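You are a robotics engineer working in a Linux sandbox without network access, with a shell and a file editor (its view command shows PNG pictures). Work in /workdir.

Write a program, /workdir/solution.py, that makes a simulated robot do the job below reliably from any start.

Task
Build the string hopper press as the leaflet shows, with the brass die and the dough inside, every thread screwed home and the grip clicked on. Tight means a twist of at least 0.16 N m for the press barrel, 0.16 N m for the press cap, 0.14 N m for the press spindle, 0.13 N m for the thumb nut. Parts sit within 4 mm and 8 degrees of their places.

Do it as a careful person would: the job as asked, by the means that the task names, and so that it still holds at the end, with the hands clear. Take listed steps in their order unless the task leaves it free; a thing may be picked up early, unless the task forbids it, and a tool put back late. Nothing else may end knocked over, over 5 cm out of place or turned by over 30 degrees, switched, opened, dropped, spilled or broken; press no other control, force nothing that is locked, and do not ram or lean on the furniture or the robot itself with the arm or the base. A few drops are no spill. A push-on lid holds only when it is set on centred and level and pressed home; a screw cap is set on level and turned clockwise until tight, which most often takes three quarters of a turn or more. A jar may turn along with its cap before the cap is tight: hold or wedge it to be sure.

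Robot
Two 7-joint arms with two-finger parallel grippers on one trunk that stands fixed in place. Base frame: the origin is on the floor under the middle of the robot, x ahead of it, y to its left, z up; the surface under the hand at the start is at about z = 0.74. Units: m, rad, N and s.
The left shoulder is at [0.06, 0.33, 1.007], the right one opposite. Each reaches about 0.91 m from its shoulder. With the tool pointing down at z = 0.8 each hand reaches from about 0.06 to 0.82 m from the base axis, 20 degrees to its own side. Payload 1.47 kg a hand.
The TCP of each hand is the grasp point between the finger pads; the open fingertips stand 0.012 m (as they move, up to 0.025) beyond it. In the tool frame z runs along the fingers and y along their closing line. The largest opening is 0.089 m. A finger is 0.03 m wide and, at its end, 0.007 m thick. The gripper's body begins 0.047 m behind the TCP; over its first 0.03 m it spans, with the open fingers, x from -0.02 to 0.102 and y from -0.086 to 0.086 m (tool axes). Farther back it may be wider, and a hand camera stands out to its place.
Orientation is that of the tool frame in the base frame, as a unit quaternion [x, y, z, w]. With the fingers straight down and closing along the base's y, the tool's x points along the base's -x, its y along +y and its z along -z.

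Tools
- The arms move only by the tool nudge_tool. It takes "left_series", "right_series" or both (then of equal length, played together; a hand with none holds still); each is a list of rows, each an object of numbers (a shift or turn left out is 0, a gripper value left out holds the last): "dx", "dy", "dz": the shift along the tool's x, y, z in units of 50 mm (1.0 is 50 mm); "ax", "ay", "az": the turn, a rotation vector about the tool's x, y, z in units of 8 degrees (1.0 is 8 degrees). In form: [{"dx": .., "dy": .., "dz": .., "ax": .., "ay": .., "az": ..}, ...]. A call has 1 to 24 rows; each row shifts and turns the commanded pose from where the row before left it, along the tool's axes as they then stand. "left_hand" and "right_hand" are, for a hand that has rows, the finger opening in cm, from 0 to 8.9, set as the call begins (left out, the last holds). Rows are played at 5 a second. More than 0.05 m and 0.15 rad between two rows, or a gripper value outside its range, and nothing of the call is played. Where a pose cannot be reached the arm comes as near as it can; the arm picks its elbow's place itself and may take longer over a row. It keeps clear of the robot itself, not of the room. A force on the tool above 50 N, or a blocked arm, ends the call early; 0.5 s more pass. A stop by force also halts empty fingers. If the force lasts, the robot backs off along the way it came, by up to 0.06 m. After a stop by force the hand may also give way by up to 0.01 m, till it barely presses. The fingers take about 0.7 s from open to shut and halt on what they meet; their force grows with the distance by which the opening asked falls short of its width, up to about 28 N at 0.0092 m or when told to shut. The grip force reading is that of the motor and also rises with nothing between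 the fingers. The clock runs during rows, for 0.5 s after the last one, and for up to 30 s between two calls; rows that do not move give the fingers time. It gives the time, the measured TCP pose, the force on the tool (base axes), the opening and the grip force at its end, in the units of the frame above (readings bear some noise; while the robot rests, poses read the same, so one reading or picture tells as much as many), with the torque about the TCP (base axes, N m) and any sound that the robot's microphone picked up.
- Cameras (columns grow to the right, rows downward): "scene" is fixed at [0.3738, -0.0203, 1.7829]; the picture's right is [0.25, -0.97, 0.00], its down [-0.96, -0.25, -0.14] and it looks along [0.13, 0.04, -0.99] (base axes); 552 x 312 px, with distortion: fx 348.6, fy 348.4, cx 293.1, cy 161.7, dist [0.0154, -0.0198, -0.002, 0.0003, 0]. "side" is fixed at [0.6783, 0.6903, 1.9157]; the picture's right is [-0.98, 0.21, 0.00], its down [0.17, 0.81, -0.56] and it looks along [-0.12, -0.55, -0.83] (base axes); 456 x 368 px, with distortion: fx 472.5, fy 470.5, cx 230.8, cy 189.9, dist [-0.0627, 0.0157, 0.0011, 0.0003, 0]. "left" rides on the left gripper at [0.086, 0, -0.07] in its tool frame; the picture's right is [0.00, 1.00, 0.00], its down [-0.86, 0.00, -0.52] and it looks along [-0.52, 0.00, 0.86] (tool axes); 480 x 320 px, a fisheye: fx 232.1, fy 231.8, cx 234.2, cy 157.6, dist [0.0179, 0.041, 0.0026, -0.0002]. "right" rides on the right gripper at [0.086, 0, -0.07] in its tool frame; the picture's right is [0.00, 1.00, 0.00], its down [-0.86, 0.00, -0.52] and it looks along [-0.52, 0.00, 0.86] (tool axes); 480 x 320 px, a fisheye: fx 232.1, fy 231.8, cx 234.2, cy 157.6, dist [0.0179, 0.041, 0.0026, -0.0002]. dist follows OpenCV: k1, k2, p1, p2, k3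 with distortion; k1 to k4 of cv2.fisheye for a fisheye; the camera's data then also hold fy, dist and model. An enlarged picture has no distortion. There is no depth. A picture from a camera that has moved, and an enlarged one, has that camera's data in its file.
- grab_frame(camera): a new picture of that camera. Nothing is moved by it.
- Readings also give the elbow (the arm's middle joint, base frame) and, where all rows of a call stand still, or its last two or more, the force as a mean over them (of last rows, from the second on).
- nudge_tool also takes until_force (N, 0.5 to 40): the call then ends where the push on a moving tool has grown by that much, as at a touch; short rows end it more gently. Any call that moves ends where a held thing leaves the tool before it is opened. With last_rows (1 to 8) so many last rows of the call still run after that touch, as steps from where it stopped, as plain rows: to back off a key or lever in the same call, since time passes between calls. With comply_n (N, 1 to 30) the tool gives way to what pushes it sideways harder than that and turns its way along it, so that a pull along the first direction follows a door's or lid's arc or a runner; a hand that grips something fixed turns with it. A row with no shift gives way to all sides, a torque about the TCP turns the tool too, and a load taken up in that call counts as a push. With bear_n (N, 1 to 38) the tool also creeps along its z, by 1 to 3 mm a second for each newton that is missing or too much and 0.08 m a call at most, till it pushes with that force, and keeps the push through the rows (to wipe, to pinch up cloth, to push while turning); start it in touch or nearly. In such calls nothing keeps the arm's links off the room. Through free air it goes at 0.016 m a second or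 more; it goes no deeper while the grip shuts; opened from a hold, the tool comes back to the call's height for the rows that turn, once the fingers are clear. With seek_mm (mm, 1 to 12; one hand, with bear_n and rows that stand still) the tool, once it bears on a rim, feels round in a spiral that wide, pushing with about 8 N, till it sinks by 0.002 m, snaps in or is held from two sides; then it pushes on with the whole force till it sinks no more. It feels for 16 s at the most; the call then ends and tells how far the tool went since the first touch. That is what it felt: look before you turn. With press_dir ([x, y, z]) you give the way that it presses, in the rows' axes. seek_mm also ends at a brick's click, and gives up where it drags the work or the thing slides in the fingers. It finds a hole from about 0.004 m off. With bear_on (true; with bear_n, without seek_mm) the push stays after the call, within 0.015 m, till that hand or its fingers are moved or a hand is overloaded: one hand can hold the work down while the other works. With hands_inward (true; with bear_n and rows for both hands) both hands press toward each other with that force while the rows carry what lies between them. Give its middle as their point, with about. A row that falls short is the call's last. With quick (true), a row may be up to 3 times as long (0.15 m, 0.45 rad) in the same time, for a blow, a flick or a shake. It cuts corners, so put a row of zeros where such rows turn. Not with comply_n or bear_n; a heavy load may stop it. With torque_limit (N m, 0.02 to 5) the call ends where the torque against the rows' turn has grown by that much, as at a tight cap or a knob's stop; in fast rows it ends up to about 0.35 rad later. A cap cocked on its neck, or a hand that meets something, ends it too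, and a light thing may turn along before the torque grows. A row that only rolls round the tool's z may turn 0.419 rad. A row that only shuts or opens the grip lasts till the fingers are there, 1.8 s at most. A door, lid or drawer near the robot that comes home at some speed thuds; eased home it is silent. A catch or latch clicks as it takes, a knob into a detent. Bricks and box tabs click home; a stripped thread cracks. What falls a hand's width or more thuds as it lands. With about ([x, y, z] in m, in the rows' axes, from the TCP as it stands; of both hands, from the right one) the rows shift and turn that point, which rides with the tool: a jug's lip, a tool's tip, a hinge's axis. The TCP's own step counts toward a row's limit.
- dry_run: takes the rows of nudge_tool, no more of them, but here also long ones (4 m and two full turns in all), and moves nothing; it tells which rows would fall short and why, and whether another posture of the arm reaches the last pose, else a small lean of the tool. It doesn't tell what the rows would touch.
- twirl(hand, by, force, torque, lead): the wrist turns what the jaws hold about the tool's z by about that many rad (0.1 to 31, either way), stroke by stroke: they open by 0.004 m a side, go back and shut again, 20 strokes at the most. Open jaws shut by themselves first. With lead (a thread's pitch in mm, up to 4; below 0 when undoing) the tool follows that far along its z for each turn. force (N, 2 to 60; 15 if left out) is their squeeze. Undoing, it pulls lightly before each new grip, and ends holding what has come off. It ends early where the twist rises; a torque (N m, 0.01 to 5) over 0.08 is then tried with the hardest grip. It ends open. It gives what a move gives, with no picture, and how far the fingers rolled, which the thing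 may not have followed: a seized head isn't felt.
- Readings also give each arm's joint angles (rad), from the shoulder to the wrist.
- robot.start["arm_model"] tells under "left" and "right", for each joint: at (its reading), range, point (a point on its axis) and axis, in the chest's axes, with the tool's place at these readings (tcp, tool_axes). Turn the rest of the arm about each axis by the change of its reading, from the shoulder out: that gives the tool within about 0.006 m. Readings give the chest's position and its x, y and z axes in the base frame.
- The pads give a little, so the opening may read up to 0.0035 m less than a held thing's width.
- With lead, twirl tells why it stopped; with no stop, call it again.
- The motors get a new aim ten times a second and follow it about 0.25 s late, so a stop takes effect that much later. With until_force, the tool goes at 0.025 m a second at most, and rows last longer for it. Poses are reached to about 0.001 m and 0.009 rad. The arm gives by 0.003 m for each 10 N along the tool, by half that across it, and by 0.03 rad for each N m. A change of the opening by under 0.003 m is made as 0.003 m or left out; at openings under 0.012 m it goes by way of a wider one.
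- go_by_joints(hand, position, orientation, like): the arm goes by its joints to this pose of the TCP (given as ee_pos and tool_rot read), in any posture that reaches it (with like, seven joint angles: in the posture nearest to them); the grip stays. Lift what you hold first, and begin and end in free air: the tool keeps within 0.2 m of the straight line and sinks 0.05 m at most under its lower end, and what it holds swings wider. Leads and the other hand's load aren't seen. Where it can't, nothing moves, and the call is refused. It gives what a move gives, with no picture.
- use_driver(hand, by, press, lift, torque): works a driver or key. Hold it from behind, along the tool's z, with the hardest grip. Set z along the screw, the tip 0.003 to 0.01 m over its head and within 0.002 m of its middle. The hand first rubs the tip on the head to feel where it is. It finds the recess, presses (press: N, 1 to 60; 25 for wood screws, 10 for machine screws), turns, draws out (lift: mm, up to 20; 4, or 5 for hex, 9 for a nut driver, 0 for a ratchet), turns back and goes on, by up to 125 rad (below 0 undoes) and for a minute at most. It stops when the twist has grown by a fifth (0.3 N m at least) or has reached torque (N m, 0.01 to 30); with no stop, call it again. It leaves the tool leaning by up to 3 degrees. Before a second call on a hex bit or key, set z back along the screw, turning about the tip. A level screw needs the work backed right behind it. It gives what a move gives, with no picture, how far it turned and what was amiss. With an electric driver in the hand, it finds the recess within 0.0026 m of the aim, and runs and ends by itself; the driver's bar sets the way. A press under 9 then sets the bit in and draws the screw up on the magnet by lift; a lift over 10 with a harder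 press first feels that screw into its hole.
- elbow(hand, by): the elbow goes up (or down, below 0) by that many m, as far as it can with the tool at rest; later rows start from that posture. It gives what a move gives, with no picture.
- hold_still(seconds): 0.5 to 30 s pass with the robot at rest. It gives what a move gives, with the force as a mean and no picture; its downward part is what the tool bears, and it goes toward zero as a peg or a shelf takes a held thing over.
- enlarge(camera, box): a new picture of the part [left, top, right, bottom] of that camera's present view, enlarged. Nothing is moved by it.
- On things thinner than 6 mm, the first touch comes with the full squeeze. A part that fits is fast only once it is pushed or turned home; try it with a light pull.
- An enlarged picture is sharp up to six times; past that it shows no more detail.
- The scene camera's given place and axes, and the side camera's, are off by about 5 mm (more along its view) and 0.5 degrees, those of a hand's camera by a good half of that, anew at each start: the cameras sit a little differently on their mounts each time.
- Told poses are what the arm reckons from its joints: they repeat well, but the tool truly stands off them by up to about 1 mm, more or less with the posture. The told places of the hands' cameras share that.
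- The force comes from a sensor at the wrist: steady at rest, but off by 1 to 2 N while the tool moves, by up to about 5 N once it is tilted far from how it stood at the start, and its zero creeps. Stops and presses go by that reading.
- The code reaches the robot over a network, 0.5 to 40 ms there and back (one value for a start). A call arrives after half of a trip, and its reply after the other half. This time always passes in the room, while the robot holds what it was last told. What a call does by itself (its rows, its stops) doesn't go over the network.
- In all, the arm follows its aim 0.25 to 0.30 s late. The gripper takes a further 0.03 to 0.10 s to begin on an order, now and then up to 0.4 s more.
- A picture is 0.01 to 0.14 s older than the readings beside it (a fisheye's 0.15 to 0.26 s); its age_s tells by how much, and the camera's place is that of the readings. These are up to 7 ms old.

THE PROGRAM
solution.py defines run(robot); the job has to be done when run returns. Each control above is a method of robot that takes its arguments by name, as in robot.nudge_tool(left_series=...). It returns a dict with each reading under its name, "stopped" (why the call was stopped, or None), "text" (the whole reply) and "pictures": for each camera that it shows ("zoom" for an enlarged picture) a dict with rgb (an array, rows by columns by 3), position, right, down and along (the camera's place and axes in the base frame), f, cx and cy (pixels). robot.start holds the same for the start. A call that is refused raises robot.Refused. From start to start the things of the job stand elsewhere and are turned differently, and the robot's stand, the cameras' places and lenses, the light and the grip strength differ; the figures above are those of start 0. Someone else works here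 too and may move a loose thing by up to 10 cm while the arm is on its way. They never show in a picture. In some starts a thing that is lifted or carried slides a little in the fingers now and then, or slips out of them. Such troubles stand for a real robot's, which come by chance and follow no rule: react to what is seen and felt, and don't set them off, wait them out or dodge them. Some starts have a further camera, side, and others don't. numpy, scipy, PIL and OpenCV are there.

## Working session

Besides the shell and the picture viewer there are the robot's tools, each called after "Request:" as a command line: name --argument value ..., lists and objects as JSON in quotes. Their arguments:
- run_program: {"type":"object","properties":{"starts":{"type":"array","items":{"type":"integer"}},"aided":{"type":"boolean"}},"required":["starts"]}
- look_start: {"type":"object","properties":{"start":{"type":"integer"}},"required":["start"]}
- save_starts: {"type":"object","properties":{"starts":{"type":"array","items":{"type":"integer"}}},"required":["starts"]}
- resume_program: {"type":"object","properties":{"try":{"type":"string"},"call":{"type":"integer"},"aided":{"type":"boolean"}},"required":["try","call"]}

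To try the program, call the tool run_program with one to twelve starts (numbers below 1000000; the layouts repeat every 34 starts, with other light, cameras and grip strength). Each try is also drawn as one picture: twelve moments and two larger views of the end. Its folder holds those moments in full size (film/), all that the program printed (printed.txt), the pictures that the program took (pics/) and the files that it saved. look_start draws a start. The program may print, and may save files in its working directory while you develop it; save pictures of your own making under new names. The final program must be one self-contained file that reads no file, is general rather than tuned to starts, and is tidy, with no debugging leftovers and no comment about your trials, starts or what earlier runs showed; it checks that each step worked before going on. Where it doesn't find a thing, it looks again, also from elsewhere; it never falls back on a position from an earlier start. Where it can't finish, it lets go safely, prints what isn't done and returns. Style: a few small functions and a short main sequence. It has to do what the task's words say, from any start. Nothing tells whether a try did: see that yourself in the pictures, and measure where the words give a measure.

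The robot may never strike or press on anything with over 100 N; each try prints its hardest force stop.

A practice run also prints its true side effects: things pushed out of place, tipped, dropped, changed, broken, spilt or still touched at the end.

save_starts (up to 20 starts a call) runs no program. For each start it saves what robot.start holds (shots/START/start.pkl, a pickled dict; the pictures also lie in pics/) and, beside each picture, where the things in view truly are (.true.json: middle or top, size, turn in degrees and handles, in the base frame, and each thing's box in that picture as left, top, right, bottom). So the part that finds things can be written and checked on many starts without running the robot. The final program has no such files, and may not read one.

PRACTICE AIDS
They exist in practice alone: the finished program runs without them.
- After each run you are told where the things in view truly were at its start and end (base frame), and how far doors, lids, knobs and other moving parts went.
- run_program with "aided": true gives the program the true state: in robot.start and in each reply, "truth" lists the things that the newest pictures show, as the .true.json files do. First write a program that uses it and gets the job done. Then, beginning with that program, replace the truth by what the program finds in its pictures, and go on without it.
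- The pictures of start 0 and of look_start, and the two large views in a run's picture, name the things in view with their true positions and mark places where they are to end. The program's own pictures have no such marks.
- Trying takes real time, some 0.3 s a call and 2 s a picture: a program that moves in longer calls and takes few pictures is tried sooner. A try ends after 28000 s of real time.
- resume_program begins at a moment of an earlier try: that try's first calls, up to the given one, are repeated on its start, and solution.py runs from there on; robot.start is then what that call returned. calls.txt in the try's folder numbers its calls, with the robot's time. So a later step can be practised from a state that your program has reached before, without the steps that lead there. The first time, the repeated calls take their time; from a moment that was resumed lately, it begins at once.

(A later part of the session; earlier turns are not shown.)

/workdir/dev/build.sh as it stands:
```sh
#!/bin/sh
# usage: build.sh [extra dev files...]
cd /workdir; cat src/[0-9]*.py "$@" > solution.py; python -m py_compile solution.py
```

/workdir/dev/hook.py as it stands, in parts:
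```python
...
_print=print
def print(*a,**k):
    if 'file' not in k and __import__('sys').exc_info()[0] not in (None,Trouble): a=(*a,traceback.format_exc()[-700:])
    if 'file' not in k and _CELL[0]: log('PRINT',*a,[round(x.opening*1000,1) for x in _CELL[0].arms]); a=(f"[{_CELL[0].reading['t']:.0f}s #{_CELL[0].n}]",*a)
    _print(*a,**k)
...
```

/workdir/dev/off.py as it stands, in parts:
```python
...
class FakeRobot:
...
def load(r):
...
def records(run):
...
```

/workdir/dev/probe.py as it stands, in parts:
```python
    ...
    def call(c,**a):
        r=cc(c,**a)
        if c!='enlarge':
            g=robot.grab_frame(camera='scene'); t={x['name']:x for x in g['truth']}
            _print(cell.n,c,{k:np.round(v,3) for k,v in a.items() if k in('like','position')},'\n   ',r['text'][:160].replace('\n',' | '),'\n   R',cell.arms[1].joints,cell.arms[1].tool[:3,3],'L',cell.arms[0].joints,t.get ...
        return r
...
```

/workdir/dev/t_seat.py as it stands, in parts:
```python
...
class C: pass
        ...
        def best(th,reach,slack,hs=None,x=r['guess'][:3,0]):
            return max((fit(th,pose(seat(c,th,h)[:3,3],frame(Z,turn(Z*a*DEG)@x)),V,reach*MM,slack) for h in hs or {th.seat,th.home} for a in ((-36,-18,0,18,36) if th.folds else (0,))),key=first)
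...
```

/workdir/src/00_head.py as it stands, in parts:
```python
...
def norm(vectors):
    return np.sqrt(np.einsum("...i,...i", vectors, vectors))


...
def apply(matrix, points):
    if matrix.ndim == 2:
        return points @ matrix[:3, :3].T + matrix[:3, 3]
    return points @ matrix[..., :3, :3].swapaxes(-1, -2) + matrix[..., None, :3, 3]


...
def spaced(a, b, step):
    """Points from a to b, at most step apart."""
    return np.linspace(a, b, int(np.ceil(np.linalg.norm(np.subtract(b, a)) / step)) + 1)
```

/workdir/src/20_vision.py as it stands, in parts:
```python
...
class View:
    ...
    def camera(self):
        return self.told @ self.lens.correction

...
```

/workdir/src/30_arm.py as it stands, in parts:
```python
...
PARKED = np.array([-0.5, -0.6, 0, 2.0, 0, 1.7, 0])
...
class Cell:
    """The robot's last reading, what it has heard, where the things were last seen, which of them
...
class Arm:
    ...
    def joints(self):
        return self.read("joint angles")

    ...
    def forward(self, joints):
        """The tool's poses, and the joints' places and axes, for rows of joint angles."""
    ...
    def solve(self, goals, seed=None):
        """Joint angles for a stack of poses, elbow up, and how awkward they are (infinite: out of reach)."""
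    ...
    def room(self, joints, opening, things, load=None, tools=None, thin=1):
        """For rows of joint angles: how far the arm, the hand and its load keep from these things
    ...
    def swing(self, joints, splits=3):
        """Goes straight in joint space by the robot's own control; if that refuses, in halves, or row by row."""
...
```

Request:
resume_program --try "039_start53" --call 408 --aided true

```text
start 53: the program ran to its end; ended at 1041 s after 23 calls; force stops 0; side effects: none; picture: runs/041_start53/film.png
truly, at the start (base frame, m): press stand middle [0.663, 0.053, 0.796], turned -90.0 degrees; brass die middle [0.598, 0.188, 0.757], turned 1.0 degrees; rice dough roll middle [0.679, 0.278, 0.772], turned -22.0 degrees; press piston middle [0.658, 0.193, 0.76], turned 90.0 degrees; press crank middle [0.661, -0.191, 0.762], turned -161.0 degrees; press barrel middle [0.748, 0.193, 0.792], turned 90.0 degrees; press cap middle [0.653, -0.087, 0.767], turned 90.0 degrees; press spindle middle [0.71, -0.089, 0.762], turned 30.0 degrees; thumb nut middle [0.76, -0.238, 0.759], turned -155.0 degrees; crank grip middle [0.712, -0.278, 0.751], turned -74.0 degrees; green napkin middle [0.638, -0.513, 0.763], its own corners [[0.653, -0.517, 0.741], [0.671, -0.41, 0.741], [0.606, -0.445, 0.754], [0.621, -0.633, 0.741]], 23% lying open; beech board middle [0.663, 0.053, 0.757], turned -90.0 degrees
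truly, at the end (base frame, m): press stand middle [0.588, 0.014, 0.796], turned -89.0 degrees; brass die middle [0.589, 0.014, 0.843], turned 16.0 degrees; rice dough roll middle [0.589, 0.015, 0.872], turned -47.0 degrees; press piston middle [0.589, 0.014, 0.904], turned 89.0 degrees; press crank middle [0.58, -0.013, 0.979], turned -109.0 degrees; press barrel middle [0.588, 0.014, 0.873], turned 64.0 degrees; press cap middle [0.588, 0.014, 0.92], turned 69.0 degrees; press spindle middle [0.588, 0.014, 0.953], turned 162.0 degrees; thumb nut middle [0.588, 0.014, 0.988], turned -108.0 degrees; crank grip middle [0.712, -0.278, 0.751], turned -74.0 degrees; beech board middle [0.663, 0.053, 0.757], turned -90.0 degrees; string hopper press leaflet middle [0.94, 0.019, 0.873], turned -90.0 degrees
8  1.105] -109.0 [0.588, 0.014, 0.796]
413 nudge_tool {} 
    t: 1034.4 | left_ee_pos: [0.641, 0.2579, 1.0961] | left_tool_rot: [0.914, 0.305, 0.255, -0.086] | left_contact_force: [-0.4, -0.1, 0.7] | left_mean force: [-0.48, 0.04, 
   R [-0.475 -0.6   -0.012  2.002 -0.012  1.698  0.012] [ 0.313 -0.468  1.169] L [ 0.182  0.091  0.089  1.716 -0.506  1.04   1.107] -109.0 [0.588, 0.014, 0.796]
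415 go_by_joints {'position': array([0.313, 0.468, 1.17 ]), 'like': array([-0.5, -0.6,  0. ,  2. ,  0. ,  1.7,  0. ])} 
    t: 1036.6 | left_ee_pos: [0.3122, 0.4684, 1.1695] | left_tool_rot: [0.969, 0.248, 0.022, -0.004] | left_contact_force: [-0.2, 0.2, 0.3] | left_moment: [-0.02, -0.01, 0. 
   R [-0.475 -0.6   -0.012  2.002 -0.012  1.698  0.012] [ 0.313 -0.468  1.169] L [-0.487 -0.604 -0.01   2.004 -0.003  1.7    0.003] -109.0 [0.588, 0.014, 0.796]
416 go_by_joints {'position': array([ 0.636, -0.265,  1.096]), 'like': array([ 0.206,  0.002,  0.   ,  1.85 , -0.398,  0.87 ,  0.803])} 
    t: 1038.4 | left_ee_pos: [0.3124, 0.4686, 1.1695] | left_tool_rot: [0.969, 0.248, 0.02, -0.004] | left_contact_force: [-0.1, -0.2, 0.6] | left_moment: [0.04, 0.0, 0.01] 
   R [ 0.162  0.009  0.045  1.836 -0.396  0.885  0.805] [ 0.636 -0.264  1.096] L [-0.487 -0.602 -0.009  2.002 -0.003  1.7    0.005] -109.0 [0.588, 0.014, 0.796]
417 nudge_tool {} 
    t: 1039.1 | left_ee_pos: [0.3127, 0.4681, 1.1695] | left_tool_rot: [0.969, 0.248, 0.02, -0.004] | left_contact_force: [-0.3, -0.2, 0.9] | left_mean force: [-0.13, -0.32 
   R [ 0.161  0.002  0.045  1.85  -0.398  0.871  0.801] [ 0.635 -0.265  1.095] L [-0.487 -0.602 -0.009  2.002 -0.003  1.7    0.005] -109.0 [0.588, 0.014, 0.796]
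419 go_by_joints {'position': array([ 0.633, -0.004,  1.096]), 'like': array([ 0.581,  0.255,  0.   ,  1.546, -0.306,  0.867,  0.604])} 
    t: 1040.4 | left_ee_pos: [0.3122, 0.4689, 1.1695] | left_tool_rot: [0.969, 0.248, 0.021, -0.005] | left_contact_force: [-0.3, 0.0, 0.7] | left_moment: [0.02, -0.03, 0.0 
   R [ 0.565  0.26   0.023  1.539 -0.316  0.878  0.607] [ 0.632 -0.003  1.095] L [-0.487 -0.602 -0.01   2.002 -0.003  1.7    0.005] -109.0 [0.588, 0.014, 0.796]
420 nudge_tool {} 
    t: 1041.2 | left_ee_pos: [0.3129, 0.4679, 1.1692] | left_tool_rot: [0.969, 0.248, 0.02, -0.004] | left_contact_force: [-0.4, -0.3, 0.9] | left_mean force: [-0.41, -0.24 
   R [ 0.564  0.258  0.021  1.541 -0.314  0.873  0.607] [ 0.633 -0.004  1.095] L [-0.487 -0.602 -0.009  2.002 -0.003  1.7    0.005] -109.0 [0.588, 0.014, 0.796]
```

```bash
cd /workdir && cut -c1-230 runs/041_start53/printed.txt | head -24; sed -n 405,416p runs/041_start53/calls.txt
```

```text
[-0.822  1.215  1.777  2.791  0.415 -1.306 -1.478] [-0.485 -0.6   -0.009  2.    -0.009  1.7    0.009]
409 nudge_tool {} 
    t: 1023.2 | left_ee_pos: [0.3129, 0.4686, 1.1689] | left_tool_rot: [0.969, 0.248, 0.019, -0.007] | left_contact_force: [-0.3, -0.3, 0.1] | left_moment: [0.05, -0.04, 0. 
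   R [-0.686  1.775  2.002  2.875  0.518 -1.63  -2.018] [ 0.424 -0.098  1.038] L [-0.485 -0.6   -0.009  2.    -0.009  1.7    0.009] -147.0 [0.588, 0.014, 0.796]
410 go_by_joints {'position': array([ 0.208, -0.411,  1.2  ]), 'like': array([-0.5  , -0.901,  0.   ,  2.042, -0.   ,  1.958,  0.   ])} 
    t: 1028.9 | left_ee_pos: [0.3129, 0.4685, 1.1689] | left_tool_rot: [0.969, 0.248, 0.019, -0.007] | left_contact_force: [0.1, -0.2, 0.9] | left_moment: [0.03, 0.02, 0.01 
   R [-0.483 -0.902 -0.003  2.044 -0.007  1.957  0.012] [ 0.208 -0.411  1.2  ] L [-0.485 -0.6   -0.009  2.    -0.009  1.7    0.009] -109.0 [0.588, 0.014, 0.796]
411 go_by_joints {'position': array([ 0.313, -0.468,  1.17 ]), 'like': array([-0.5, -0.6,  0. ,  2. ,  0. ,  1.7,  0. ])} 
    t: 1030.0 | left_ee_pos: [0.3128, 0.4686, 1.1689] | left_tool_rot: [0.969, 0.248, 0.019, -0.007] | left_contact_force: [-0.4, 0.0, 0.6] | left_moment: [-0.01, -0.05, 0. 
   R [-0.475 -0.597 -0.014  1.997 -0.01   1.703  0.012] [ 0.314 -0.468  1.169] L [-0.485 -0.6   -0.009  2.002 -0.009  1.7    0.009] -109.0 [0.588, 0.014, 0.796]
412 go_by_joints {'position': array([0.641, 0.258, 1.096]), 'like': array([ 0.265,  0.09 ,  0.   ,  1.716, -0.495,  1.037,  1.1  ])} 
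    t: 1032.8 | left_ee_pos: [0.6407, 0.2597, 1.096] | left_tool_rot: [0.914, 0.305, 0.255, -0.086] | left_contact_force: [-0.4, 0.1, 0.9] | left_moment: [-0.04, 0.0, -0.01 
   R [-0.475 -0.6   -0.012  2.002 -0.012  1.698  0.012] [ 0.313 -0.468  1.169] L [ 0.18   0.087  0.087  1.719 -0.504  1.038  1.105] -109.0 [0.588, 0.014, 0.796]
413 nudge_tool {} 
    t: 1034.4 | left_ee_pos: [0.641, 0.2579, 1.0961] | left_tool_rot: [0.914, 0.305, 0.255, -0.086] | left_contact_force: [-0.4, -0.1, 0.7] | left_mean force: [-0.48, 0.04, 
   R [-0.475 -0.6   -0.012  2.002 -0.012  1.698  0.012] [ 0.313 -0.468  1.169] L [ 0.182  0.091  0.089  1.716 -0.506  1.04   1.107] -109.0 [0.588, 0.014, 0.796]
415 go_by_joints {'position': array([0.313, 0.468, 1.17 ]), 'like': array([-0.5, -0.6,  0. ,  2. ,  0. ,  1.7,  0. ])} 
    t: 1036.6 | left_ee_pos: [0.3122, 0.4684, 1.1695] | left_tool_rot: [0.969, 0.248, 0.022, -0.004] | left_contact_force: [-0.2, 0.2, 0.3] | left_moment: [-0.02, -0.01, 0. 
   R [-0.475 -0.6   -0.012  2.002 -0.012  1.698  0.012] [ 0.313 -0.468  1.169] L [-0.487 -0.604 -0.01   2.004 -0.003  1.7    0.003] -109.0 [0.588, 0.014, 0.796]
416 go_by_joints {'position': array([ 0.636, -0.265,  1.096]), 'like': array([ 0.206,  0.002,  0.   ,  1.85 , -0.398,  0.87 ,  0.803])} 
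    t: 1038.4 | left_ee_pos: [0.3124, 0.4686, 1.1695] | left_tool_rot: [0.969, 0.248, 0.02, -0.004] | left_contact_force: [-0.1, -0.2, 0.6] | left_moment: [0.04, 0.0, 0.01] 
   R [ 0.162  0.009  0.045  1.836 -0.396  0.885  0.805] [ 0.636 -0.264  1.096] L [-0.487 -0.602 -0.009  2.002 -0.003  1.7    0.005] -109.0 [0.588, 0.014, 0.796]
417 nudge_tool {} 
    t: 1039.1 | left_ee_pos: [0.3127, 0.4681, 1.1695] | left_tool_rot: [0.969, 0.248, 0.02, -0.004] | left_contact_force: [-0.3, -0.2, 0.9] | left_mean force: [-0.13, -0.32 
405 1015.2 s enlarge
406 1018.8 s go_by_joints
407 1019.5 s nudge_tool
408 1019.6 s enlarge
409 1023.2 s nudge_tool
410 1023.3 s grab_frame
411 1028.9 s go_by_joints
412 1028.9 s grab_frame
413 1030.0 s go_by_joints
414 1030.0 s grab_frame
415 1032.8 s go_by_joints
416 1032.8 s grab_frame
```

```bash
cd /workdir && export OMP_NUM_THREADS=1 OPENBLAS_NUM_THREADS=1 && cat > dev/t21.py <<'E'
import sys; sys.path.insert(0,'/workdir/dev')
from off import *
np.set_printoptions(precision=3)
cell=Cell(FakeRobot(53))
def setj(a,j):
    cell.reading[a.name+'_joint angles']=j; t=a.forward(j[None])[0][0]; cell.reading[a.name+'_ee_pos']=t[:3,3]; cell.reading[a.name+'_tool_rot']=Rotation.from_matrix(t[:3,:3]).as_quat()
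for a in cell.arms: setj(a,PARKED)
arm=cell.arms[1]
r=[r for r in records('039_start53') if r['n']==408][0]
cell.places=dict(r['places'])
a=np.array([-0.686,1.775,2.002,2.875,0.518,-1.63,-2.018]); b=np.array([-0.5,-0.901,0,2.042,0,1.958,0])
path=spaced(a,b,0.2); T,piv,_=arm.forward(path); room=arm.room(path,0.088,cell.places)
for t,x,p in zip(T,room,piv): print('   ',t[:3,3],t[:3,2],x.round(3),'elbow',p[3],'wrist',p[5])
# stats of all recorded views
import collections
J=[]
for f in sorted(glob.glob('/workdir/runs/03[5-9]_start*/rec.pkl')):
    R=pickle.load(open(f,'rb'))
    for r in R:
        for v in r['views']:
            t=v['tool']; best=None
            for a in cell.arms:
                if np.allclose(apply(t,a.camera[:3,3]),v['told'][:3,3],atol=0.01):
                    j,c=a.solve(t[None]); 
                    if np.isfinite(c[0]) and (best is None or norm(a.shoulder-t[:3,3])<best[0]): best=(norm(a.shoulder-t[:3,3]),j[0])
            if best: J.append((f[14:25],r['n'],r['tag'],r['thing'],best[1]))
Q=np.array([j[-1] for j in J]); print(len(Q))
print(np.histogram(Q[:,3],np.arange(0.4,3.3,0.2)))
print(np.histogram(Q[:,5],np.arange(-1.8,3.1,0.3)))
for j in J:
    if j[-1][3]>2.55 or j[-1][5]<-0.6: print(j)
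E
timeout 550 python dev/t21.py
```

```text
    [ 0.424 -0.098  1.037] [ 0.803  0.574 -0.162] 0.025 elbow [ 0.316 -0.477  0.969] wrist [ 0.187 -0.178  1.099]
    [ 0.421 -0.06   1.03 ] [ 0.742  0.65  -0.166] 0.025 elbow [ 0.319 -0.476  0.994] wrist [ 0.191 -0.162  1.087]
    [ 0.417 -0.026  1.017] [ 0.675  0.713 -0.186] 0.025 elbow [ 0.321 -0.473  1.02 ] wrist [ 0.197 -0.149  1.073]
    [0.413 0.003 0.998] [ 0.606  0.764 -0.222] 0.025 elbow [ 0.321 -0.469  1.045] wrist [ 0.204 -0.138  1.058]
    [0.409 0.025 0.975] [ 0.537  0.799 -0.271] 0.025 elbow [ 0.318 -0.464  1.07 ] wrist [ 0.214 -0.13   1.042]
    [0.407 0.041 0.949] [ 0.469  0.819 -0.33 ] 0.025 elbow [ 0.314 -0.458  1.094] wrist [ 0.225 -0.125  1.026]
    [0.408 0.049 0.921] [ 0.406  0.823 -0.397] 0.025 elbow [ 0.309 -0.451  1.118] wrist [ 0.238 -0.124  1.011]
    [0.411 0.05  0.893] [ 0.347  0.812 -0.469] 0.025 elbow [ 0.301 -0.443  1.141] wrist [ 0.254 -0.126  0.997]
    [0.416 0.044 0.866] [ 0.295  0.786 -0.543] 0.025 elbow [ 0.291 -0.434  1.163] wrist [ 0.271 -0.131  0.986]
    [0.424 0.031 0.841] [ 0.25   0.747 -0.616] 0.025 elbow [ 0.28  -0.425  1.184] wrist [ 0.289 -0.14   0.979]
    [0.435 0.012 0.821] [ 0.211  0.696 -0.686] 0.025 elbow [ 0.267 -0.415  1.203] wrist [ 0.309 -0.151  0.975]
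    [ 0.447 -0.013  0.805] [ 0.179  0.635 -0.751] 0.017 elbow [ 0.252 -0.405  1.222] wrist [ 0.328 -0.165  0.976]
    [ 0.46  -0.043  0.796] [ 0.152  0.567 -0.81 ] 0.019 elbow [ 0.236 -0.394  1.238] wrist [ 0.348 -0.181  0.982]
    [ 0.474 -0.076  0.793] [ 0.13   0.492 -0.861] 0.019 elbow [ 0.218 -0.383  1.254] wrist [ 0.366 -0.199  0.993]
    [ 0.486 -0.113  0.798] [ 0.112  0.415 -0.903] 0.024 elbow [ 0.199 -0.371  1.267] wrist [ 0.383 -0.217  1.01 ]
    [ 0.496 -0.151  0.81 ] [ 0.097  0.337 -0.937] 0.025 elbow [ 0.179 -0.359  1.279] wrist [ 0.397 -0.237  1.032]
    [ 0.503 -0.189  0.829] [ 0.084  0.26  -0.962] 0.025 elbow [ 0.157 -0.347  1.288] wrist [ 0.407 -0.256  1.059]
    [ 0.506 -0.227  0.855] [ 0.073  0.187 -0.98 ] 0.025 elbow [ 0.134 -0.335  1.295] wrist [ 0.413 -0.274  1.091]
    [ 0.504 -0.264  0.886] [ 0.062  0.12  -0.991] 0.025 elbow [ 0.11  -0.323  1.3  ] wrist [ 0.413 -0.292  1.126]
    [ 0.497 -0.297  0.922] [ 0.051  0.061 -0.997] 0.025 elbow [ 0.085 -0.311  1.303] wrist [ 0.408 -0.308  1.165]
    [ 0.482 -0.328  0.962] [ 0.041  0.011 -0.999] 0.025 elbow [ 0.06  -0.299  1.303] wrist [ 0.397 -0.322  1.205]
    [ 0.461 -0.354  1.003] [ 0.031 -0.028 -0.999] 0.025 elbow [ 0.035 -0.288  1.301] wrist [ 0.379 -0.335  1.247]
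    [ 0.434 -0.375  1.044] [ 0.023 -0.056 -0.998] 0.025 elbow [ 0.009 -0.278  1.296] wrist [ 0.353 -0.345  1.288]
    [ 0.399 -0.392  1.084] [ 0.017 -0.073 -0.997] 0.025 elbow [-0.017 -0.267  1.288] wrist [ 0.321 -0.354  1.327]
    [ 0.358 -0.404  1.121] [ 0.015 -0.077 -0.997] 0.025 elbow [-0.042 -0.258  1.277] wrist [ 0.283 -0.36   1.364]
    [ 0.312 -0.411  1.153] [ 0.017 -0.069 -0.997] 0.025 elbow [-0.067 -0.25   1.264] wrist [ 0.238 -0.365  1.396]
    [ 0.262 -0.413  1.18 ] [ 0.024 -0.05  -0.998] 0.025 elbow [-0.09  -0.242  1.248] wrist [ 0.187 -0.367  1.423]
    [ 0.208 -0.411  1.2  ] [ 0.037 -0.02  -0.999] 0.025 elbow [-0.113 -0.235  1.23 ] wrist [ 0.132 -0.369  1.443]
2858
(array([  1,  25, 181, 389, 525, 515, 389, 307, 233, 160,  81,  35,  17,   0]), array([0.4, 0.6, 0.8, 1. , 1.2, 1.4, 1.6, 1.8, 2. , 2.2, 2.4, 2.6, 2.8, 3. , 3.2]))
(array([  0,   4,  15,  31,  14,   2,  13, 183, 477, 933, 965, 215,   6,   0,   0,   0]), array([-1.8, -1.5, -1.2, -0.9, -0.6, -0.3,  0. ,  0.3,  0.6,  0.9,  1.2,  1.5,  1.8,  2.1,  2.4,  2.7,  3. ]))
('035_start18', 171, 'inspect', 'dough', array([-0.119,  0.464,  0.   ,  2.35 , -0.011, -0.637,  0.792]))
('035_start26', 88, 'inspect', 'brass die', array([ 0.526,  0.105,  0.   ,  2.661,  0.098, -0.628,  0.68 ]))
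('035_start26', 440, 'upright', 'crank', array([ 0.513,  0.042,  0.   ,  2.801, -0.117, -1.113, -0.109]))
('035_start26', 448, 'inspect', 'grip', array([-0.243,  0.259,  0.   ,  2.778,  2.122,  1.296, -2.602]))
('035_start27', 273, 'inspect', 'spindle', array([ 0.366,  0.605,  0.   ,  2.186, -0.004, -0.609,  1.206]))
('035_start27', 294, 'inspect', 'spindle', array([ 0.869, -0.146,  0.   ,  2.7  , -1.631,  0.346, -2.572]))
('035_start41', 88, 'inspect', 'stand', array([ 0.508,  0.547,  0.   ,  2.582, -0.101, -1.189, -0.096]))
('035_start41', 120, 'inspect', 'brass die', array([ 0.567,  0.201,  0.   ,  2.586,  0.075, -0.681,  0.622]))
('035_start41', 177, 'inspect', 'dough', array([-0.01 ,  0.387,  0.   ,  2.494,  0.137, -0.701,  0.742]))
('035_start41', 433, 'measure_load', 'thumb nut', array([ 0.412,  0.104,  0.   ,  2.541, -0.154, -0.821,  0.08 ]))
('035_start41', 434, 'measure_press', 'spindle', array([ 0.412,  0.104,  0.   ,  2.541, -0.154, -0.821,  0.08 ]))
('035_start43', 98, 'inspect', 'stand', array([ 0.401,  0.548,  0.   ,  2.58 , -0.207, -1.192, -0.098]))
('035_start51', 138, 'inspect', 'barrel', array([ 0.764,  0.311,  0.   ,  2.479,  0.422, -0.872, -0.023]))
('035_start51', 176, 'measure_press', 'barrel', array([ 0.314, -0.02 ,  0.   ,  2.602, -0.39 , -0.505,  0.235]))
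('035_start51', 407, 'upright', 'crank', array([ 0.757, -0.265,  0.   ,  2.569, -2.232,  0.758,  2.248]))
('036_start36', 118, 'inspect', 'barrel', array([ 0.372,  0.792,  0.   ,  2.358,  0.229, -1.305,  0.584]))
('036_start36', 267, 'survey', 'dough', array([-0.11 , -0.946,  0.   ,  2.589,  0.3  ,  1.032, -0.608]))
('036_start36', 274, 'survey', 'dough', array([-0.11 , -0.946,  0.   ,  2.589,  0.3  ,  1.032, -0.608]))
('036_start36', 382, 'measure_load', 'spindle', array([ 0.544,  0.163,  0.   ,  2.425,  0.105, -0.748, -0.061]))
('036_start36', 383, 'measure_press', 'cap', array([ 0.544,  0.163,  0.   ,  2.425,  0.105, -0.748, -0.061]))
('036_start36', 395, 'inspect', 'spindle', array([ 0.301, -0.215,  0.   ,  2.574, -0.631, -0.306,  1.154]))
('036_start36', 518, 'measure_load', 'grip', array([ 0.806, -0.126,  0.   ,  2.796,  0.441, -0.877, -0.203]))
('036_start36', 519, 'measure_press', 'crank', array([ 0.806, -0.126,  0.   ,  2.796,  0.441, -0.877, -0.203]))
('036_start37', 90, 'inspect', 'brass die', array([ 0.646,  0.166,  0.   ,  2.584,  0.274, -0.618,  0.6  ]))
('036_start37', 97, 'inspect', 'barrel', array([ 0.434,  0.513,  0.   ,  2.469,  0.324, -0.97 ,  0.409]))
('036_start37', 395, 'upright', 'crank', array([ 0.415, -0.252,  0.   ,  2.792, -0.188, -0.593,  0.942]))
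('036_start37', 402, 'inspect', 'grip', array([ 0.738,  0.204,  0.   ,  2.595, -1.728,  1.109,  1.937]))
('036_start38', 440, 'upright', 'crank', array([ 0.475, -0.313,  0.   ,  2.62 ,  2.289,  0.748, -2.496]))
('036_start38', 460, 'measure_load', 'grip', array([ 0.422, -0.754,  0.   ,  2.83 ,  2.254,  0.37 , -2.365]))
('036_start38', 461, 'measure_press', 'crank', array([ 0.422, -0.754,  0.   ,  2.83 ,  2.254,  0.37 , -2.365]))
('036_start38', 474, 'inspect', 'grip', array([ 0.63 , -0.688,  0.   ,  2.59 , -0.535,  0.557,  1.785]))
('036_start40', 129, 'measure_load', 'barrel', array([ 0.286,  0.04 ,  0.   ,  2.836, -0.304, -0.795,  0.084]))
('036_start40', 130, 'measure_press', 'brass die', array([ 0.286,  0.04 ,  0.   ,  2.836, -0.304, -0.795,  0.084]))
('036_start40', 303, 'inspect', 'spindle', array([ 0.583,  0.039,  0.   ,  2.959, -0.295, -0.625,  1.554]))
('036_start40', 435, 'upright', 'crank', array([ 0.836, -0.317,  0.   ,  2.621, -2.135,  0.809,  2.193]))
('036_start43', 98, 'inspect', 'stand', array([ 0.417,  0.534,  0.   ,  2.616, -0.192, -1.208, -0.1  ]))
('036_start43', 116, 'inspect', 'stand', array([ 0.458,  0.334,  0.   ,  2.643, -0.062, -0.877,  0.666]))
('036_start43', 262, 'measure_press', 'barrel', array([ 0.491, -0.039,  0.   ,  2.632, -0.166, -0.496,  0.101]))
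('036_start43', 382, 'inspect', 'spindle', array([ 0.533, -0.276,  0.   ,  2.791, -0.478,  0.313, -2.911]))
('036_start43', 508, 'upright', 'crank', array([ 0.877, -0.289,  0.   ,  2.596, -2.102,  0.829,  2.176]))
('036_start45', 214, 'inspect', 'cap', array([ 0.203,  0.426,  0.   ,  2.485,  0.108, -0.734, -0.819]))
('036_start45', 457, 'upright', 'crank', array([ 0.608, -0.377,  0.   ,  2.651, -2.383,  0.657,  2.321]))
('036_start45', 486, 'inspect', 'grip', array([-0.169,  0.736,  0.   ,  2.028, -0.284, -0.711,  0.691]))
('036_start63', 292, 'inspect', 'spindle', array([ 0.505, -0.123,  0.   ,  2.689, -0.157, -0.636, -0.008]))
('036_start63', 348, 'inspect', 'thumb nut', array([-0.025,  0.078,  0.   ,  2.585,  1.759,  0.865, -1.926]))
('038_start46', 144, 'measure_load', 'barrel', array([ 0.3  , -0.138,  0.   ,  2.557,  1.835,  0.638, -2.316]))
('038_start46', 145, 'measure_press', 'brass die', array([ 0.3  , -0.138,  0.   ,  2.557,  1.835,  0.638, -2.316]))
('038_start46', 158, 'inspect', 'barrel', array([ 0.534,  0.036,  0.   ,  2.652,  0.034, -0.585,  0.636]))
('038_start47', 226, 'inspect', 'cap', array([ 0.656,  0.123,  0.   ,  2.574, -2.103,  0.844,  2.246]))
('038_start47', 401, 'upright', 'crank', array([ 0.916, -0.24 ,  0.   ,  2.555, -2.067,  0.863,  2.164]))
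('038_start48', 424, 'upright', 'crank', array([ 0.801, -0.342,  0.   ,  2.637, -2.167,  0.777,  2.203]))
('038_start49', 255, 'inspect', 'spindle', array([ 0.454,  0.603,  0.   ,  2.189,  0.13 , -0.61 ,  1.147]))
('038_start49', 427, 'measure_load', 'grip', array([ 0.4  , -0.476,  0.   ,  2.588,  1.512,  0.334, -1.709]))
('038_start49', 428, 'measure_press', 'crank', array([ 0.4  , -0.476,  0.   ,  2.588,  1.512,  0.334, -1.709]))
('038_start53', 480, 'upright', 'crank', array([ 0.181, -0.22 ,  0.   ,  2.558,  2.017,  0.95 , -2.384]))
('038_start54', 200, 'inspect', 'piston', array([ 0.721, -0.045,  0.   ,  2.628,  0.382, -0.503,  0.421]))
('038_start54', 412, 'inspect', 'grip', array([ 1.182,  0.233,  0.   ,  2.719, -1.762,  1.257,  2.362]))
('038_start54', 424, 'measure_load', 'grip', array([ 0.458, -0.499,  0.   ,  2.602,  1.464,  0.431, -1.726]))
('038_start54', 425, 'measure_press', 'crank', array([ 0.458, -0.499,  0.   ,  2.602,  1.464,  0.431, -1.726]))
('038_start54', 435, 'measure_load', 'grip', array([ 0.464, -0.498,  0.   ,  2.598,  1.398,  0.42 , -1.666]))
('038_start54', 436, 'measure_press', 'crank', array([ 0.464, -0.498,  0.   ,  2.598,  1.398,  0.42 , -1.666]))
('038_start79', 174, 'measure_load', 'barrel', array([ 0.191,  0.034,  0.   ,  2.828, -0.267, -0.77 ,  0.088]))
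('038_start79', 175, 'measure_press', 'brass die', array([ 0.191,  0.034,  0.   ,  2.828, -0.267, -0.77 ,  0.088]))
('038_start79', 319, 'inspect', 'spindle', array([ 0.207, -0.015,  0.   ,  2.621,  1.565,  0.707,  2.515]))
('038_start79', 448, 'upright', 'crank', array([ 0.532, -0.033,  0.   ,  2.868,  0.205, -1.093,  0.196]))
('038_start79', 456, 'inspect', 'grip', array([ 0.068,  0.811,  0.   ,  2.054,  0.271, -0.922,  0.113]))
('039_start53', 96, 'inspect', 'barrel', array([ 0.219,  0.537,  0.   ,  2.383,  0.093, -0.899,  0.44 ]))
('039_start53', 268, 'measure_load', 'spindle', array([ 0.805, -0.16 ,  0.   ,  2.574,  0.793, -0.405, -0.58 ]))
('039_start53', 269, 'measure_press', 'cap', array([ 0.805, -0.16 ,  0.   ,  2.574,  0.793, -0.405, -0.58 ]))
('039_start53', 328, 'inspect', 'crank', array([ 0.349,  0.56 ,  0.   ,  2.581, -0.057, -1.11 , -0.493]))
('039_start53', 408, 'upright', 'crank', array([ 0.495, -0.001,  0.   ,  2.846, -0.144, -1.114, -0.097]))
('039_start53', 430, 'inspect', 'stand', array([ 0.582,  0.28 ,  0.   ,  2.655,  0.147, -0.795,  0.689]))
('039_start53', 437, 'upright', 'crank', array([ 0.156, -0.249,  0.   ,  2.574,  1.98 ,  0.958, -2.35 ]))
('039_start53', 489, 'upright', 'crank', array([ 0.477, -0.01 ,  0.   ,  2.849, -0.156, -1.111, -0.096]))
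('039_start53', 507, 'upright', 'crank', array([ 0.473, -0.015,  0.   ,  2.85 , -0.164, -1.105, -0.091]))
('039_start53', 525, 'upright', 'crank', array([ 0.475, -0.007,  0.   ,  2.849, -0.158, -1.117, -0.099]))
('039_start53', 543, 'upright', 'crank', array([ 0.471, -0.014,  0.   ,  2.848, -0.167, -1.106, -0.091]))
('039_start53', 578, 'upright', 'crank', array([ 0.472, -0.012,  0.   ,  2.85 , -0.164, -1.111, -0.092]))
('039_start53', 596, 'upright', 'crank', array([ 0.471, -0.014,  0.   ,  2.849, -0.167, -1.104, -0.087]))
('039_start57', 279, 'inspect', 'spindle', array([ 0.19 ,  0.842,  0.   ,  2.268, -0.234, -1.241, -0.64 ]))
('039_start57', 431, 'measure_load', 'grip', array([ 0.387, -0.432,  0.   ,  2.62 ,  2.07 ,  0.588, -2.301]))
('039_start57', 432, 'measure_press', 'crank', array([ 0.387, -0.432,  0.   ,  2.62 ,  2.07 ,  0.588, -2.301]))
('039_start58', 91, 'inspect', 'brass die', array([ 0.626,  0.132,  0.   ,  2.632,  0.242, -0.631,  0.624]))
('039_start58', 98, 'inspect', 'barrel', array([ 0.41 ,  0.491,  0.   ,  2.502,  0.293, -0.979,  0.416]))
('039_start58', 295, 'measure_load', 'spindle', array([ 0.37 , -0.088,  0.   ,  2.559, -0.704, -0.453,  0.48 ]))
('039_start58', 296, 'measure_press', 'cap', array([ 0.37 , -0.088,  0.   ,  2.559, -0.704, -0.453,  0.48 ]))
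('039_start58', 412, 'upright', 'crank', array([ 0.583, -0.18 ,  0.   ,  2.703, -0.043, -0.584, -0.07 ]))
('039_start59', 88, 'inspect', 'brass die', array([ 0.258,  0.432,  0.   ,  2.608, -0.213, -0.898,  0.751]))
('039_start59', 279, 'inspect', 'spindle', array([ 1.   , -0.066,  0.   ,  2.693, -1.464,  0.794, -2.5  ]))
('039_start59', 292, 'measure_load', 'spindle', array([ 0.602,  0.186,  0.   ,  2.38 ,  0.332, -0.75 , -0.187]))
('039_start59', 293, 'measure_press', 'cap', array([ 0.602,  0.186,  0.   ,  2.38 ,  0.332, -0.75 , -0.187]))
('039_start59', 328, 'inspect', 'crank', array([ 0.041,  0.284,  0.   ,  2.614,  0.331, -0.584,  1.308]))
('039_start59', 426, 'measure_load', 'grip', array([ 0.562, -0.233,  0.   ,  2.614,  0.146, -0.284, -0.106]))
('039_start59', 427, 'measure_press', 'crank', array([ 0.562, -0.233,  0.   ,  2.614,  0.146, -0.284, -0.106]))
('039_start60', 434, 'upright', 'crank', array([ 0.641, -0.233,  0.   ,  2.775,  0.195, -0.601,  0.713]))
('039_start61', 116, 'inspect', 'barrel', array([ 0.346,  0.807,  0.   ,  2.325,  0.205, -1.287,  0.585]))
('039_start61', 319, 'inspect', 'spindle', array([ 0.702, -0.298,  0.   ,  2.842, -1.8  ,  0.254, -2.556]))
('039_start62', 93, 'inspect', 'brass die', array([ 0.38 ,  0.344,  0.   ,  2.518, -0.404, -0.88 ,  0.517]))
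('039_start62', 162, 'measure_press', 'barrel', array([ 0.313, -0.087,  0.   ,  2.678, -0.424, -0.521,  0.252]))
('039_start62', 282, 'inspect', 'spindle', array([ 0.519, -0.236,  0.   ,  2.758,  0.443,  0.305,  2.924]))
('039_start62', 288, 'approach', 'spindle', array([0.47 , 0.044, 0.   , 2.58 , 1.615, 0.332, 1.039]))
('039_start62', 333, 'inspect', 'crank', array([ 0.126, -0.124,  0.   ,  2.578,  1.083,  0.557, -2.637]))
```

```bash
cd /workdir && cat > dev/probe2.py <<'E'


def run(robot):
    np.set_printoptions(precision=2,suppress=True,linewidth=200)
    cell=Cell(robot); rng=np.random.default_rng(int(robot.start['left_ee_pos'][0]*1e4))
    for a in cell.arms: a.swing(PARKED)
    arm=cell.arms[1]; out=[]
    while len(out)<70:
        j=np.array([rng.uniform(-0.2,1.1),rng.uniform(-0.7,0.8),0,rng.uniform(2.2,3.0),rng.choice([rng.uniform(-0.5,0.5),rng.uniform(-2.3,2.3)]),rng.uniform(-1.4,1.3),rng.uniform(-2.6,2.6)])
        t=arm.forward(j[None])[0][0]
        if not(0.92<t[2,3]<1.15 and t[0,3]>0.35 and t[2,2]<0.05 and abs(j[5])>0.25): continue
        if abs(arm.joints[2])>0.3: 
            try: arm.swing(PARKED)
            except Trouble as e: _print(e)
        t0=cell.reading['t']
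        try:
            r=cell.call("go_by_joints", hand=arm.name, position=t[:3, 3].tolist(), like=j.tolist(),orientation=Rotation.from_matrix(t[:3, :3]).as_quat().tolist())
            res='ok' if np.abs(arm.joints-j).max()<0.25 else 'OTHER'
        except robot.Refused as e: res='REFUSED '+str(e)[:70]
        out.append((j,res,arm.joints)); _print(j,res,arm.joints if res=='OTHER' else '',round(cell.reading['t']-t0,1))
    pickle.dump(out,open('post.pkl','wb'))
E
sh dev/build.sh dev/hook.py dev/probe2.py
```

```text
(no output)
```

Request:
run_program --starts '[0,1]' --aided true

```text
start 0: the program ran to its end; ended at 274 s after 77 calls; force stops 0; side effects: none; picture: runs/042_start0/film.png
truly, at the start (base frame, m): press stand middle [0.606, 0.022, 0.796], turned -90.0 degrees; brass die middle [0.503, 0.175, 0.757], turned -94.0 degrees; rice dough roll middle [0.602, 0.266, 0.772], turned -152.0 degrees; press piston middle [0.6, 0.162, 0.76], turned 90.0 degrees; press crank middle [0.481, -0.166, 0.762], turned 147.0 degrees; press barrel middle [0.713, 0.184, 0.777], turned -131.0 degrees; press cap middle [0.602, -0.153, 0.767], turned 40.0 degrees; press spindle middle [0.724, -0.165, 0.762], turned -84.0 degrees; thumb nut middle [0.744, -0.244, 0.759], turned 27.0 degrees; crank grip middle [0.545, -0.259, 0.761], turned -31.0 degrees; steel star die middle [0.514, 0.256, 0.757], turned 90.0 degrees; beech board middle [0.606, 0.022, 0.757], turned -90.0 degrees
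truly, at the end (base frame, m): press stand middle [0.606, 0.022, 0.796], turned -90.0 degrees; brass die middle [0.503, 0.175, 0.757], turned -94.0 degrees; rice dough roll middle [0.602, 0.266, 0.772], turned -152.0 degrees; press piston middle [0.6, 0.162, 0.76], turned 90.0 degrees; press crank middle [0.481, -0.166, 0.762], turned 147.0 degrees; press barrel middle [0.713, 0.184, 0.777], turned -131.0 degrees; press cap middle [0.602, -0.153, 0.767], turned 40.0 degrees; press spindle middle [0.724, -0.165, 0.762], turned -84.0 degrees; thumb nut middle [0.744, -0.244, 0.759], turned 27.0 degrees; crank grip middle [0.545, -0.259, 0.761], turned -31.0 degrees; beech board middle [0.606, 0.022, 0.757], turned -90.0 degrees; green napkin middle [0.588, -0.564, 0.763], its own corners [[0.603, -0.567, 0.741], [0.621, -0.46, 0.741], [0.556, -0.495, 0.754], [0.571, -0.683, 0.741]], 23% lying open
 -0.57 -1.45] ok  5.2
[ 1.1   0.13  0.    2.77  0.44 -0.94 -1.35] ok  1.8
[ 0.48 -0.65  0.    2.61  2.16 -0.43 -1.53] ok  2.7
[ 0.14 -0.62  0.    2.72 -1.39  1.02 -0.69] ok  4.7
[ 0.12 -0.24  0.    2.45  0.32  0.68 -1.88] ok  2.7
[-0.11 -0.55  0.    2.74  0.03  0.35  2.32] ok  5.4
[ 1.03  0.01  0.    2.86  0.26 -0.83 -0.29] ok  3.7
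[ 0.51 -0.02  0.    2.24  1.28  0.82  2.21] ok  3.5
[ 0.58  0.19  0.    2.51 -0.21 -0.97 -0.14] OTHER [-0.52  0.49  1.29  2.52  0.07 -0.94 -0.74] 4.1
[ 0.53  0.11  0.    2.48 -0.43 -0.49  0.29] ok  3.2
[-0.05 -0.06  0.    2.67  1.83  1.14  2.39] ok  3.5
[ 0.81 -0.55  0.    2.36 -0.39  1.   -1.99] ok  5.7
[-0.18  0.    0.    2.35 -1.7  -0.43 -1.23] ok  2.3
[ 0.53 -0.04  0.    2.95 -0.02 -1.1  -0.52] OTHER [ 0.27 -0.04  0.27  2.95 -0.02 -1.1  -0.5 ] 2.7
[ 0.14 -0.06  0.    2.22  2.22  0.28 -0.44] ok  3.3
[ 0.48 -0.52  0.    2.64 -1.2   1.04  2.5 ] ok  4.5
[ 0.13 -0.38  0.    2.29 -0.18  0.72 -0.4 ] ok  4.0
[ 0.91  0.07  0.    2.53 -0.04 -0.72  0.75] ok  2.4
[ 0.29 -0.54  0.    2.35 -0.99  1.13 -1.29] ok  3.9
[ 0.17 -0.36  0.    2.98  2.18  1.11 -0.81] ok  5.1
[ 0.31 -0.54  0.    2.69  0.22  0.57 -1.52] ok  3.0
[ 0.62 -0.23  0.    2.77  0.82 -0.33  2.39] ok  5.1
[-0.18 -0.15  0.    2.34 -1.34  0.77  0.27] ok  3.3
[ 0.65  0.24  0.    2.32  1.69 -1.13  2.17] ok  4.1
[-0.01 -0.41  0.    2.49 -0.14  0.77  2.27] ok  3.0
[ 0.27 -0.68  0.    2.79 -0.68 -0.3  -0.76] ok  4.1
[ 0.16 -0.21  0.    2.98 -0.47 -1.28  0.45] OTHER [ 1.93 -1.41 -1.11  3.    0.4  -1.2  -1.16] 2.7
[ 0.35 -0.47  0.    2.58 -0.98  1.01 -1.71] ok  2.7
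[-0.19 -0.36  0.    2.5   2.1  -0.53 -1.93] ok  4.1
[ 0.47 -0.38  0.    2.99 -0.14 -0.64 -0.44] ok  3.3
[-0.15 -0.18  0.    2.47  1.55  0.84  1.27] ok  2.8
[-0.   -0.34  0.    2.51 -1.94 -0.69 -0.66] ok  4.7
[ 0.83 -0.06  0.    2.32 -1.04  0.67 -2.36] ok  2.7
[ 0.62 -0.17  0.    2.2  -0.39  0.92 -1.18] ok  2.1
[-0.   -0.02  0.    2.89  0.09 -1.09 -2.37] ok  3.0
[ 0.26 -0.07  0.    2.76  0.45 -0.99 -1.41] ok  2.0
[ 0.1  -0.07  0.    2.57  0.01 -0.58 -1.05] ok  1.2
[-0.12 -0.59  0.    2.74 -0.7   0.91 -1.7 ] ok  2.6
[ 0.69 -0.44  0.    2.65  1.56  0.51  1.84] ok  4.7
[ 0.21  0.06  0.    2.42 -0.97 -0.95 -0.29] ok  3.7
[ 0.72  0.04  0.    2.44 -0.34 -0.69 -1.26] ok  1.8
[ 0.41 -0.28  0.    2.66  0.82 -0.65 -2.28] ok  2.0
[ 0.04 -0.69  0.    2.81  1.68  0.89  1.85] ok  5.4
[-0.03 -0.04  0.    2.29  0.83 -0.59 -2.43] ok  5.6
[ 0.75 -0.22  0.    2.37  0.24  0.58 -0.44] ok  2.9
[-0.06 -0.26  0.    2.52  1.66  0.69 -2.19] ok  2.7

start 1: the program ran to its end; ended at 262 s after 79 calls; force stops 0; side effects: none; picture: runs/042_start1/film.png
truly, at the start (base frame, m): press stand middle [0.609, 0.005, 0.796], turned -91.0 degrees; brass die middle [0.592, 0.315, 0.754], turned -172.0 degrees; rice dough roll middle [0.722, 0.271, 0.772], turned -128.0 degrees; press piston middle [0.62, 0.165, 0.76], turned 161.0 degrees; press crank middle [0.465, -0.138, 0.762], turned -167.0 degrees; press barrel middle [0.71, 0.184, 0.777], turned -115.0 degrees; press cap middle [0.598, -0.135, 0.767], turned 89.0 degrees; press spindle middle [0.723, -0.208, 0.762], turned -23.0 degrees; thumb nut middle [0.591, -0.22, 0.759], turned -161.0 degrees; crank grip middle [0.544, -0.198, 0.761], turned -93.0 degrees; steel star die middle [0.522, 0.241, 0.757],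 turned 89.0 degrees; beech board middle [0.609, 0.005, 0.757], turned -91.0 degrees
truly, at the end (base frame, m): press stand middle [0.609, 0.005, 0.796], turned -91.0 degrees; brass die middle [0.592, 0.315, 0.754], turned -172.0 degrees; rice dough roll middle [0.722, 0.271, 0.772], turned -128.0 degrees; press piston middle [0.62, 0.165, 0.76], turned 161.0 degrees; press crank middle [0.465, -0.138, 0.762], turned -167.0 degrees; press barrel middle [0.71, 0.184, 0.777], turned -115.0 degrees; press cap middle [0.598, -0.135, 0.767], turned 89.0 degrees; press spindle middle [0.723, -0.208, 0.762], turned -23.0 degrees; thumb nut middle [0.591, -0.22, 0.759], turned -161.0 degrees; crank grip middle [0.544, -0.198, 0.761], turned -93.0 degrees; green napkin middle [0.588, -0.563, 0.763], its own corners [[0.603, -0.567, 0.741], [0.621, -0.46, 0.741], [0.556, -0.495, 0.754], [0.571, -0.683, 0.741]], 23% lying open
  2.22] OTHER [-0.74  1.2   1.61  2.54  0.29 -1.64  1.06] 2.8
[ 0.25 -0.09  0.    2.69  0.32 -0.82 -0.74] ok  3.5
[ 0.29 -0.01  0.    2.87  0.33 -1.02 -1.52] ok  1.7
[ 0.57 -0.38  0.    2.52 -0.47  0.72  0.87] ok  3.4
[ 0.43  0.12  0.    2.46  0.28 -0.84 -0.88] ok  2.7
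[ 0.46  0.32  0.    2.68  0.15 -1.24  1.35] ok  3.2
[ 0.48  0.13  0.    2.25  0.64 -0.57  1.78] ok  1.5
[ 0.68 -0.15  0.    2.25  0.16  0.53 -1.86] ok  4.8
[ 0.77 -0.51  0.    2.49 -1.1   0.91  2.45] ok  5.6
[ 0.36 -0.22  0.    2.8   1.24 -1.16  1.23] ok  3.3
[-0.05 -0.51  0.    2.75  0.6   0.38 -0.65] ok  2.9
[-0.05 -0.48  0.    2.8   0.26  0.29  1.79] ok  3.5
[ 0.74 -0.35  0.    2.62  0.49 -0.39 -1.43] ok  4.3
[-0.06 -0.42  0.    2.78 -2.06  1.09 -1.07] ok  3.6
[ 0.95 -0.55  0.    2.99  0.38 -0.78  0.4 ] ok  3.5
[ 0.71 -0.23  0.    2.21 -0.22  1.22 -1.88] ok  3.3
[-0.18 -0.59  0.    2.52 -0.46  0.92 -1.81] ok  2.5
[ 0.93 -0.22  0.    2.25 -1.51  0.36  2.38] ok  6.2
[-0.1  -0.09  0.    2.62 -0.25 -0.97 -1.52] OTHER [ 1.25  1.02 -1.87  2.5  -0.5  -1.37 -0.38] 3.9
[-0.07 -0.28  0.    2.92 -0.48 -0.74  2.49] ok  4.4
[-0.14 -0.19  0.    2.52  0.44 -0.53 -0.33] ok  3.9
[ 0.09 -0.37  0.    2.64  1.18 -0.36  2.58] ok  4.0
[-0.19  0.01  0.    2.59  1.93  1.21  1.32] ok  2.5
[ 0.41 -0.46  0.    2.85 -1.88  1.08 -0.35] ok  5.0
[ 0.05 -0.13  0.    2.85 -0.34 -0.53  0.21] ok  2.5
[-0.04 -0.43  0.    2.95  0.09 -0.47 -1.36] ok  2.5
[ 0.43  0.03  0.    2.24 -0.4   0.3  -1.17] ok  2.4
[ 0.27  0.25  0.    2.35  0.49 -0.44 -0.65] ok  2.5
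[ 0.53 -0.62  0.    2.25 -0.45  1.27  1.58] ok  3.4
[-0.17  0.03  0.    2.41 -0.74 -0.5   0.1 ] ok  2.7
[-0.17 -0.37  0.    2.66  0.9   0.73 -1.59] ok  3.4
[ 0.14 -0.36  0.    2.67 -0.72 -0.52 -1.94] ok  2.6
[ 0.52 -0.5   0.    2.45 -0.26  0.46 -1.89] ok  1.9
[ 0.81  0.27  0.    2.61 -0.04 -1.12  0.74] ok  3.7
[ 0.1  -0.3   0.    2.96  0.02 -0.36 -1.04] ok  2.7
[ 0.06 -0.37  0.    2.46 -0.48  0.81 -2.2 ] ok  2.2
[-0.14 -0.63  0.    2.9   1.71  1.22 -1.84] ok  3.4
[ 0.5  -0.58  0.    2.67 -0.39  0.99 -1.1 ] ok  3.2
[ 0.05 -0.12  0.    2.77 -1.08 -0.53 -1.81] ok  2.5
[-0.19 -0.52  0.    2.44 -0.69  1.02 -2.35] ok  2.6
[ 0.68 -0.3   0.    2.67  1.03 -0.77  1.89] ok  5.5
[ 0.68 -0.21  0.    2.35 -0.14  1.01 -1.08] ok  4.0
[ 0.39 -0.23  0.    2.56  0.82  0.45  2.23] ok  4.5
[ 0.9  -0.27  0.    2.24  0.49  0.48 -0.83] ok  4.2
[ 0.8  -0.32  0.    2.23  0.98  0.56  1.16] ok  2.9
[ 0.17 -0.5   0.    2.75 -1.46  1.3   0.65] ok  3.5
[ 0.1  -0.29  0.    2.35 -1.8   0.42  2.6 ] ok  2.9
```

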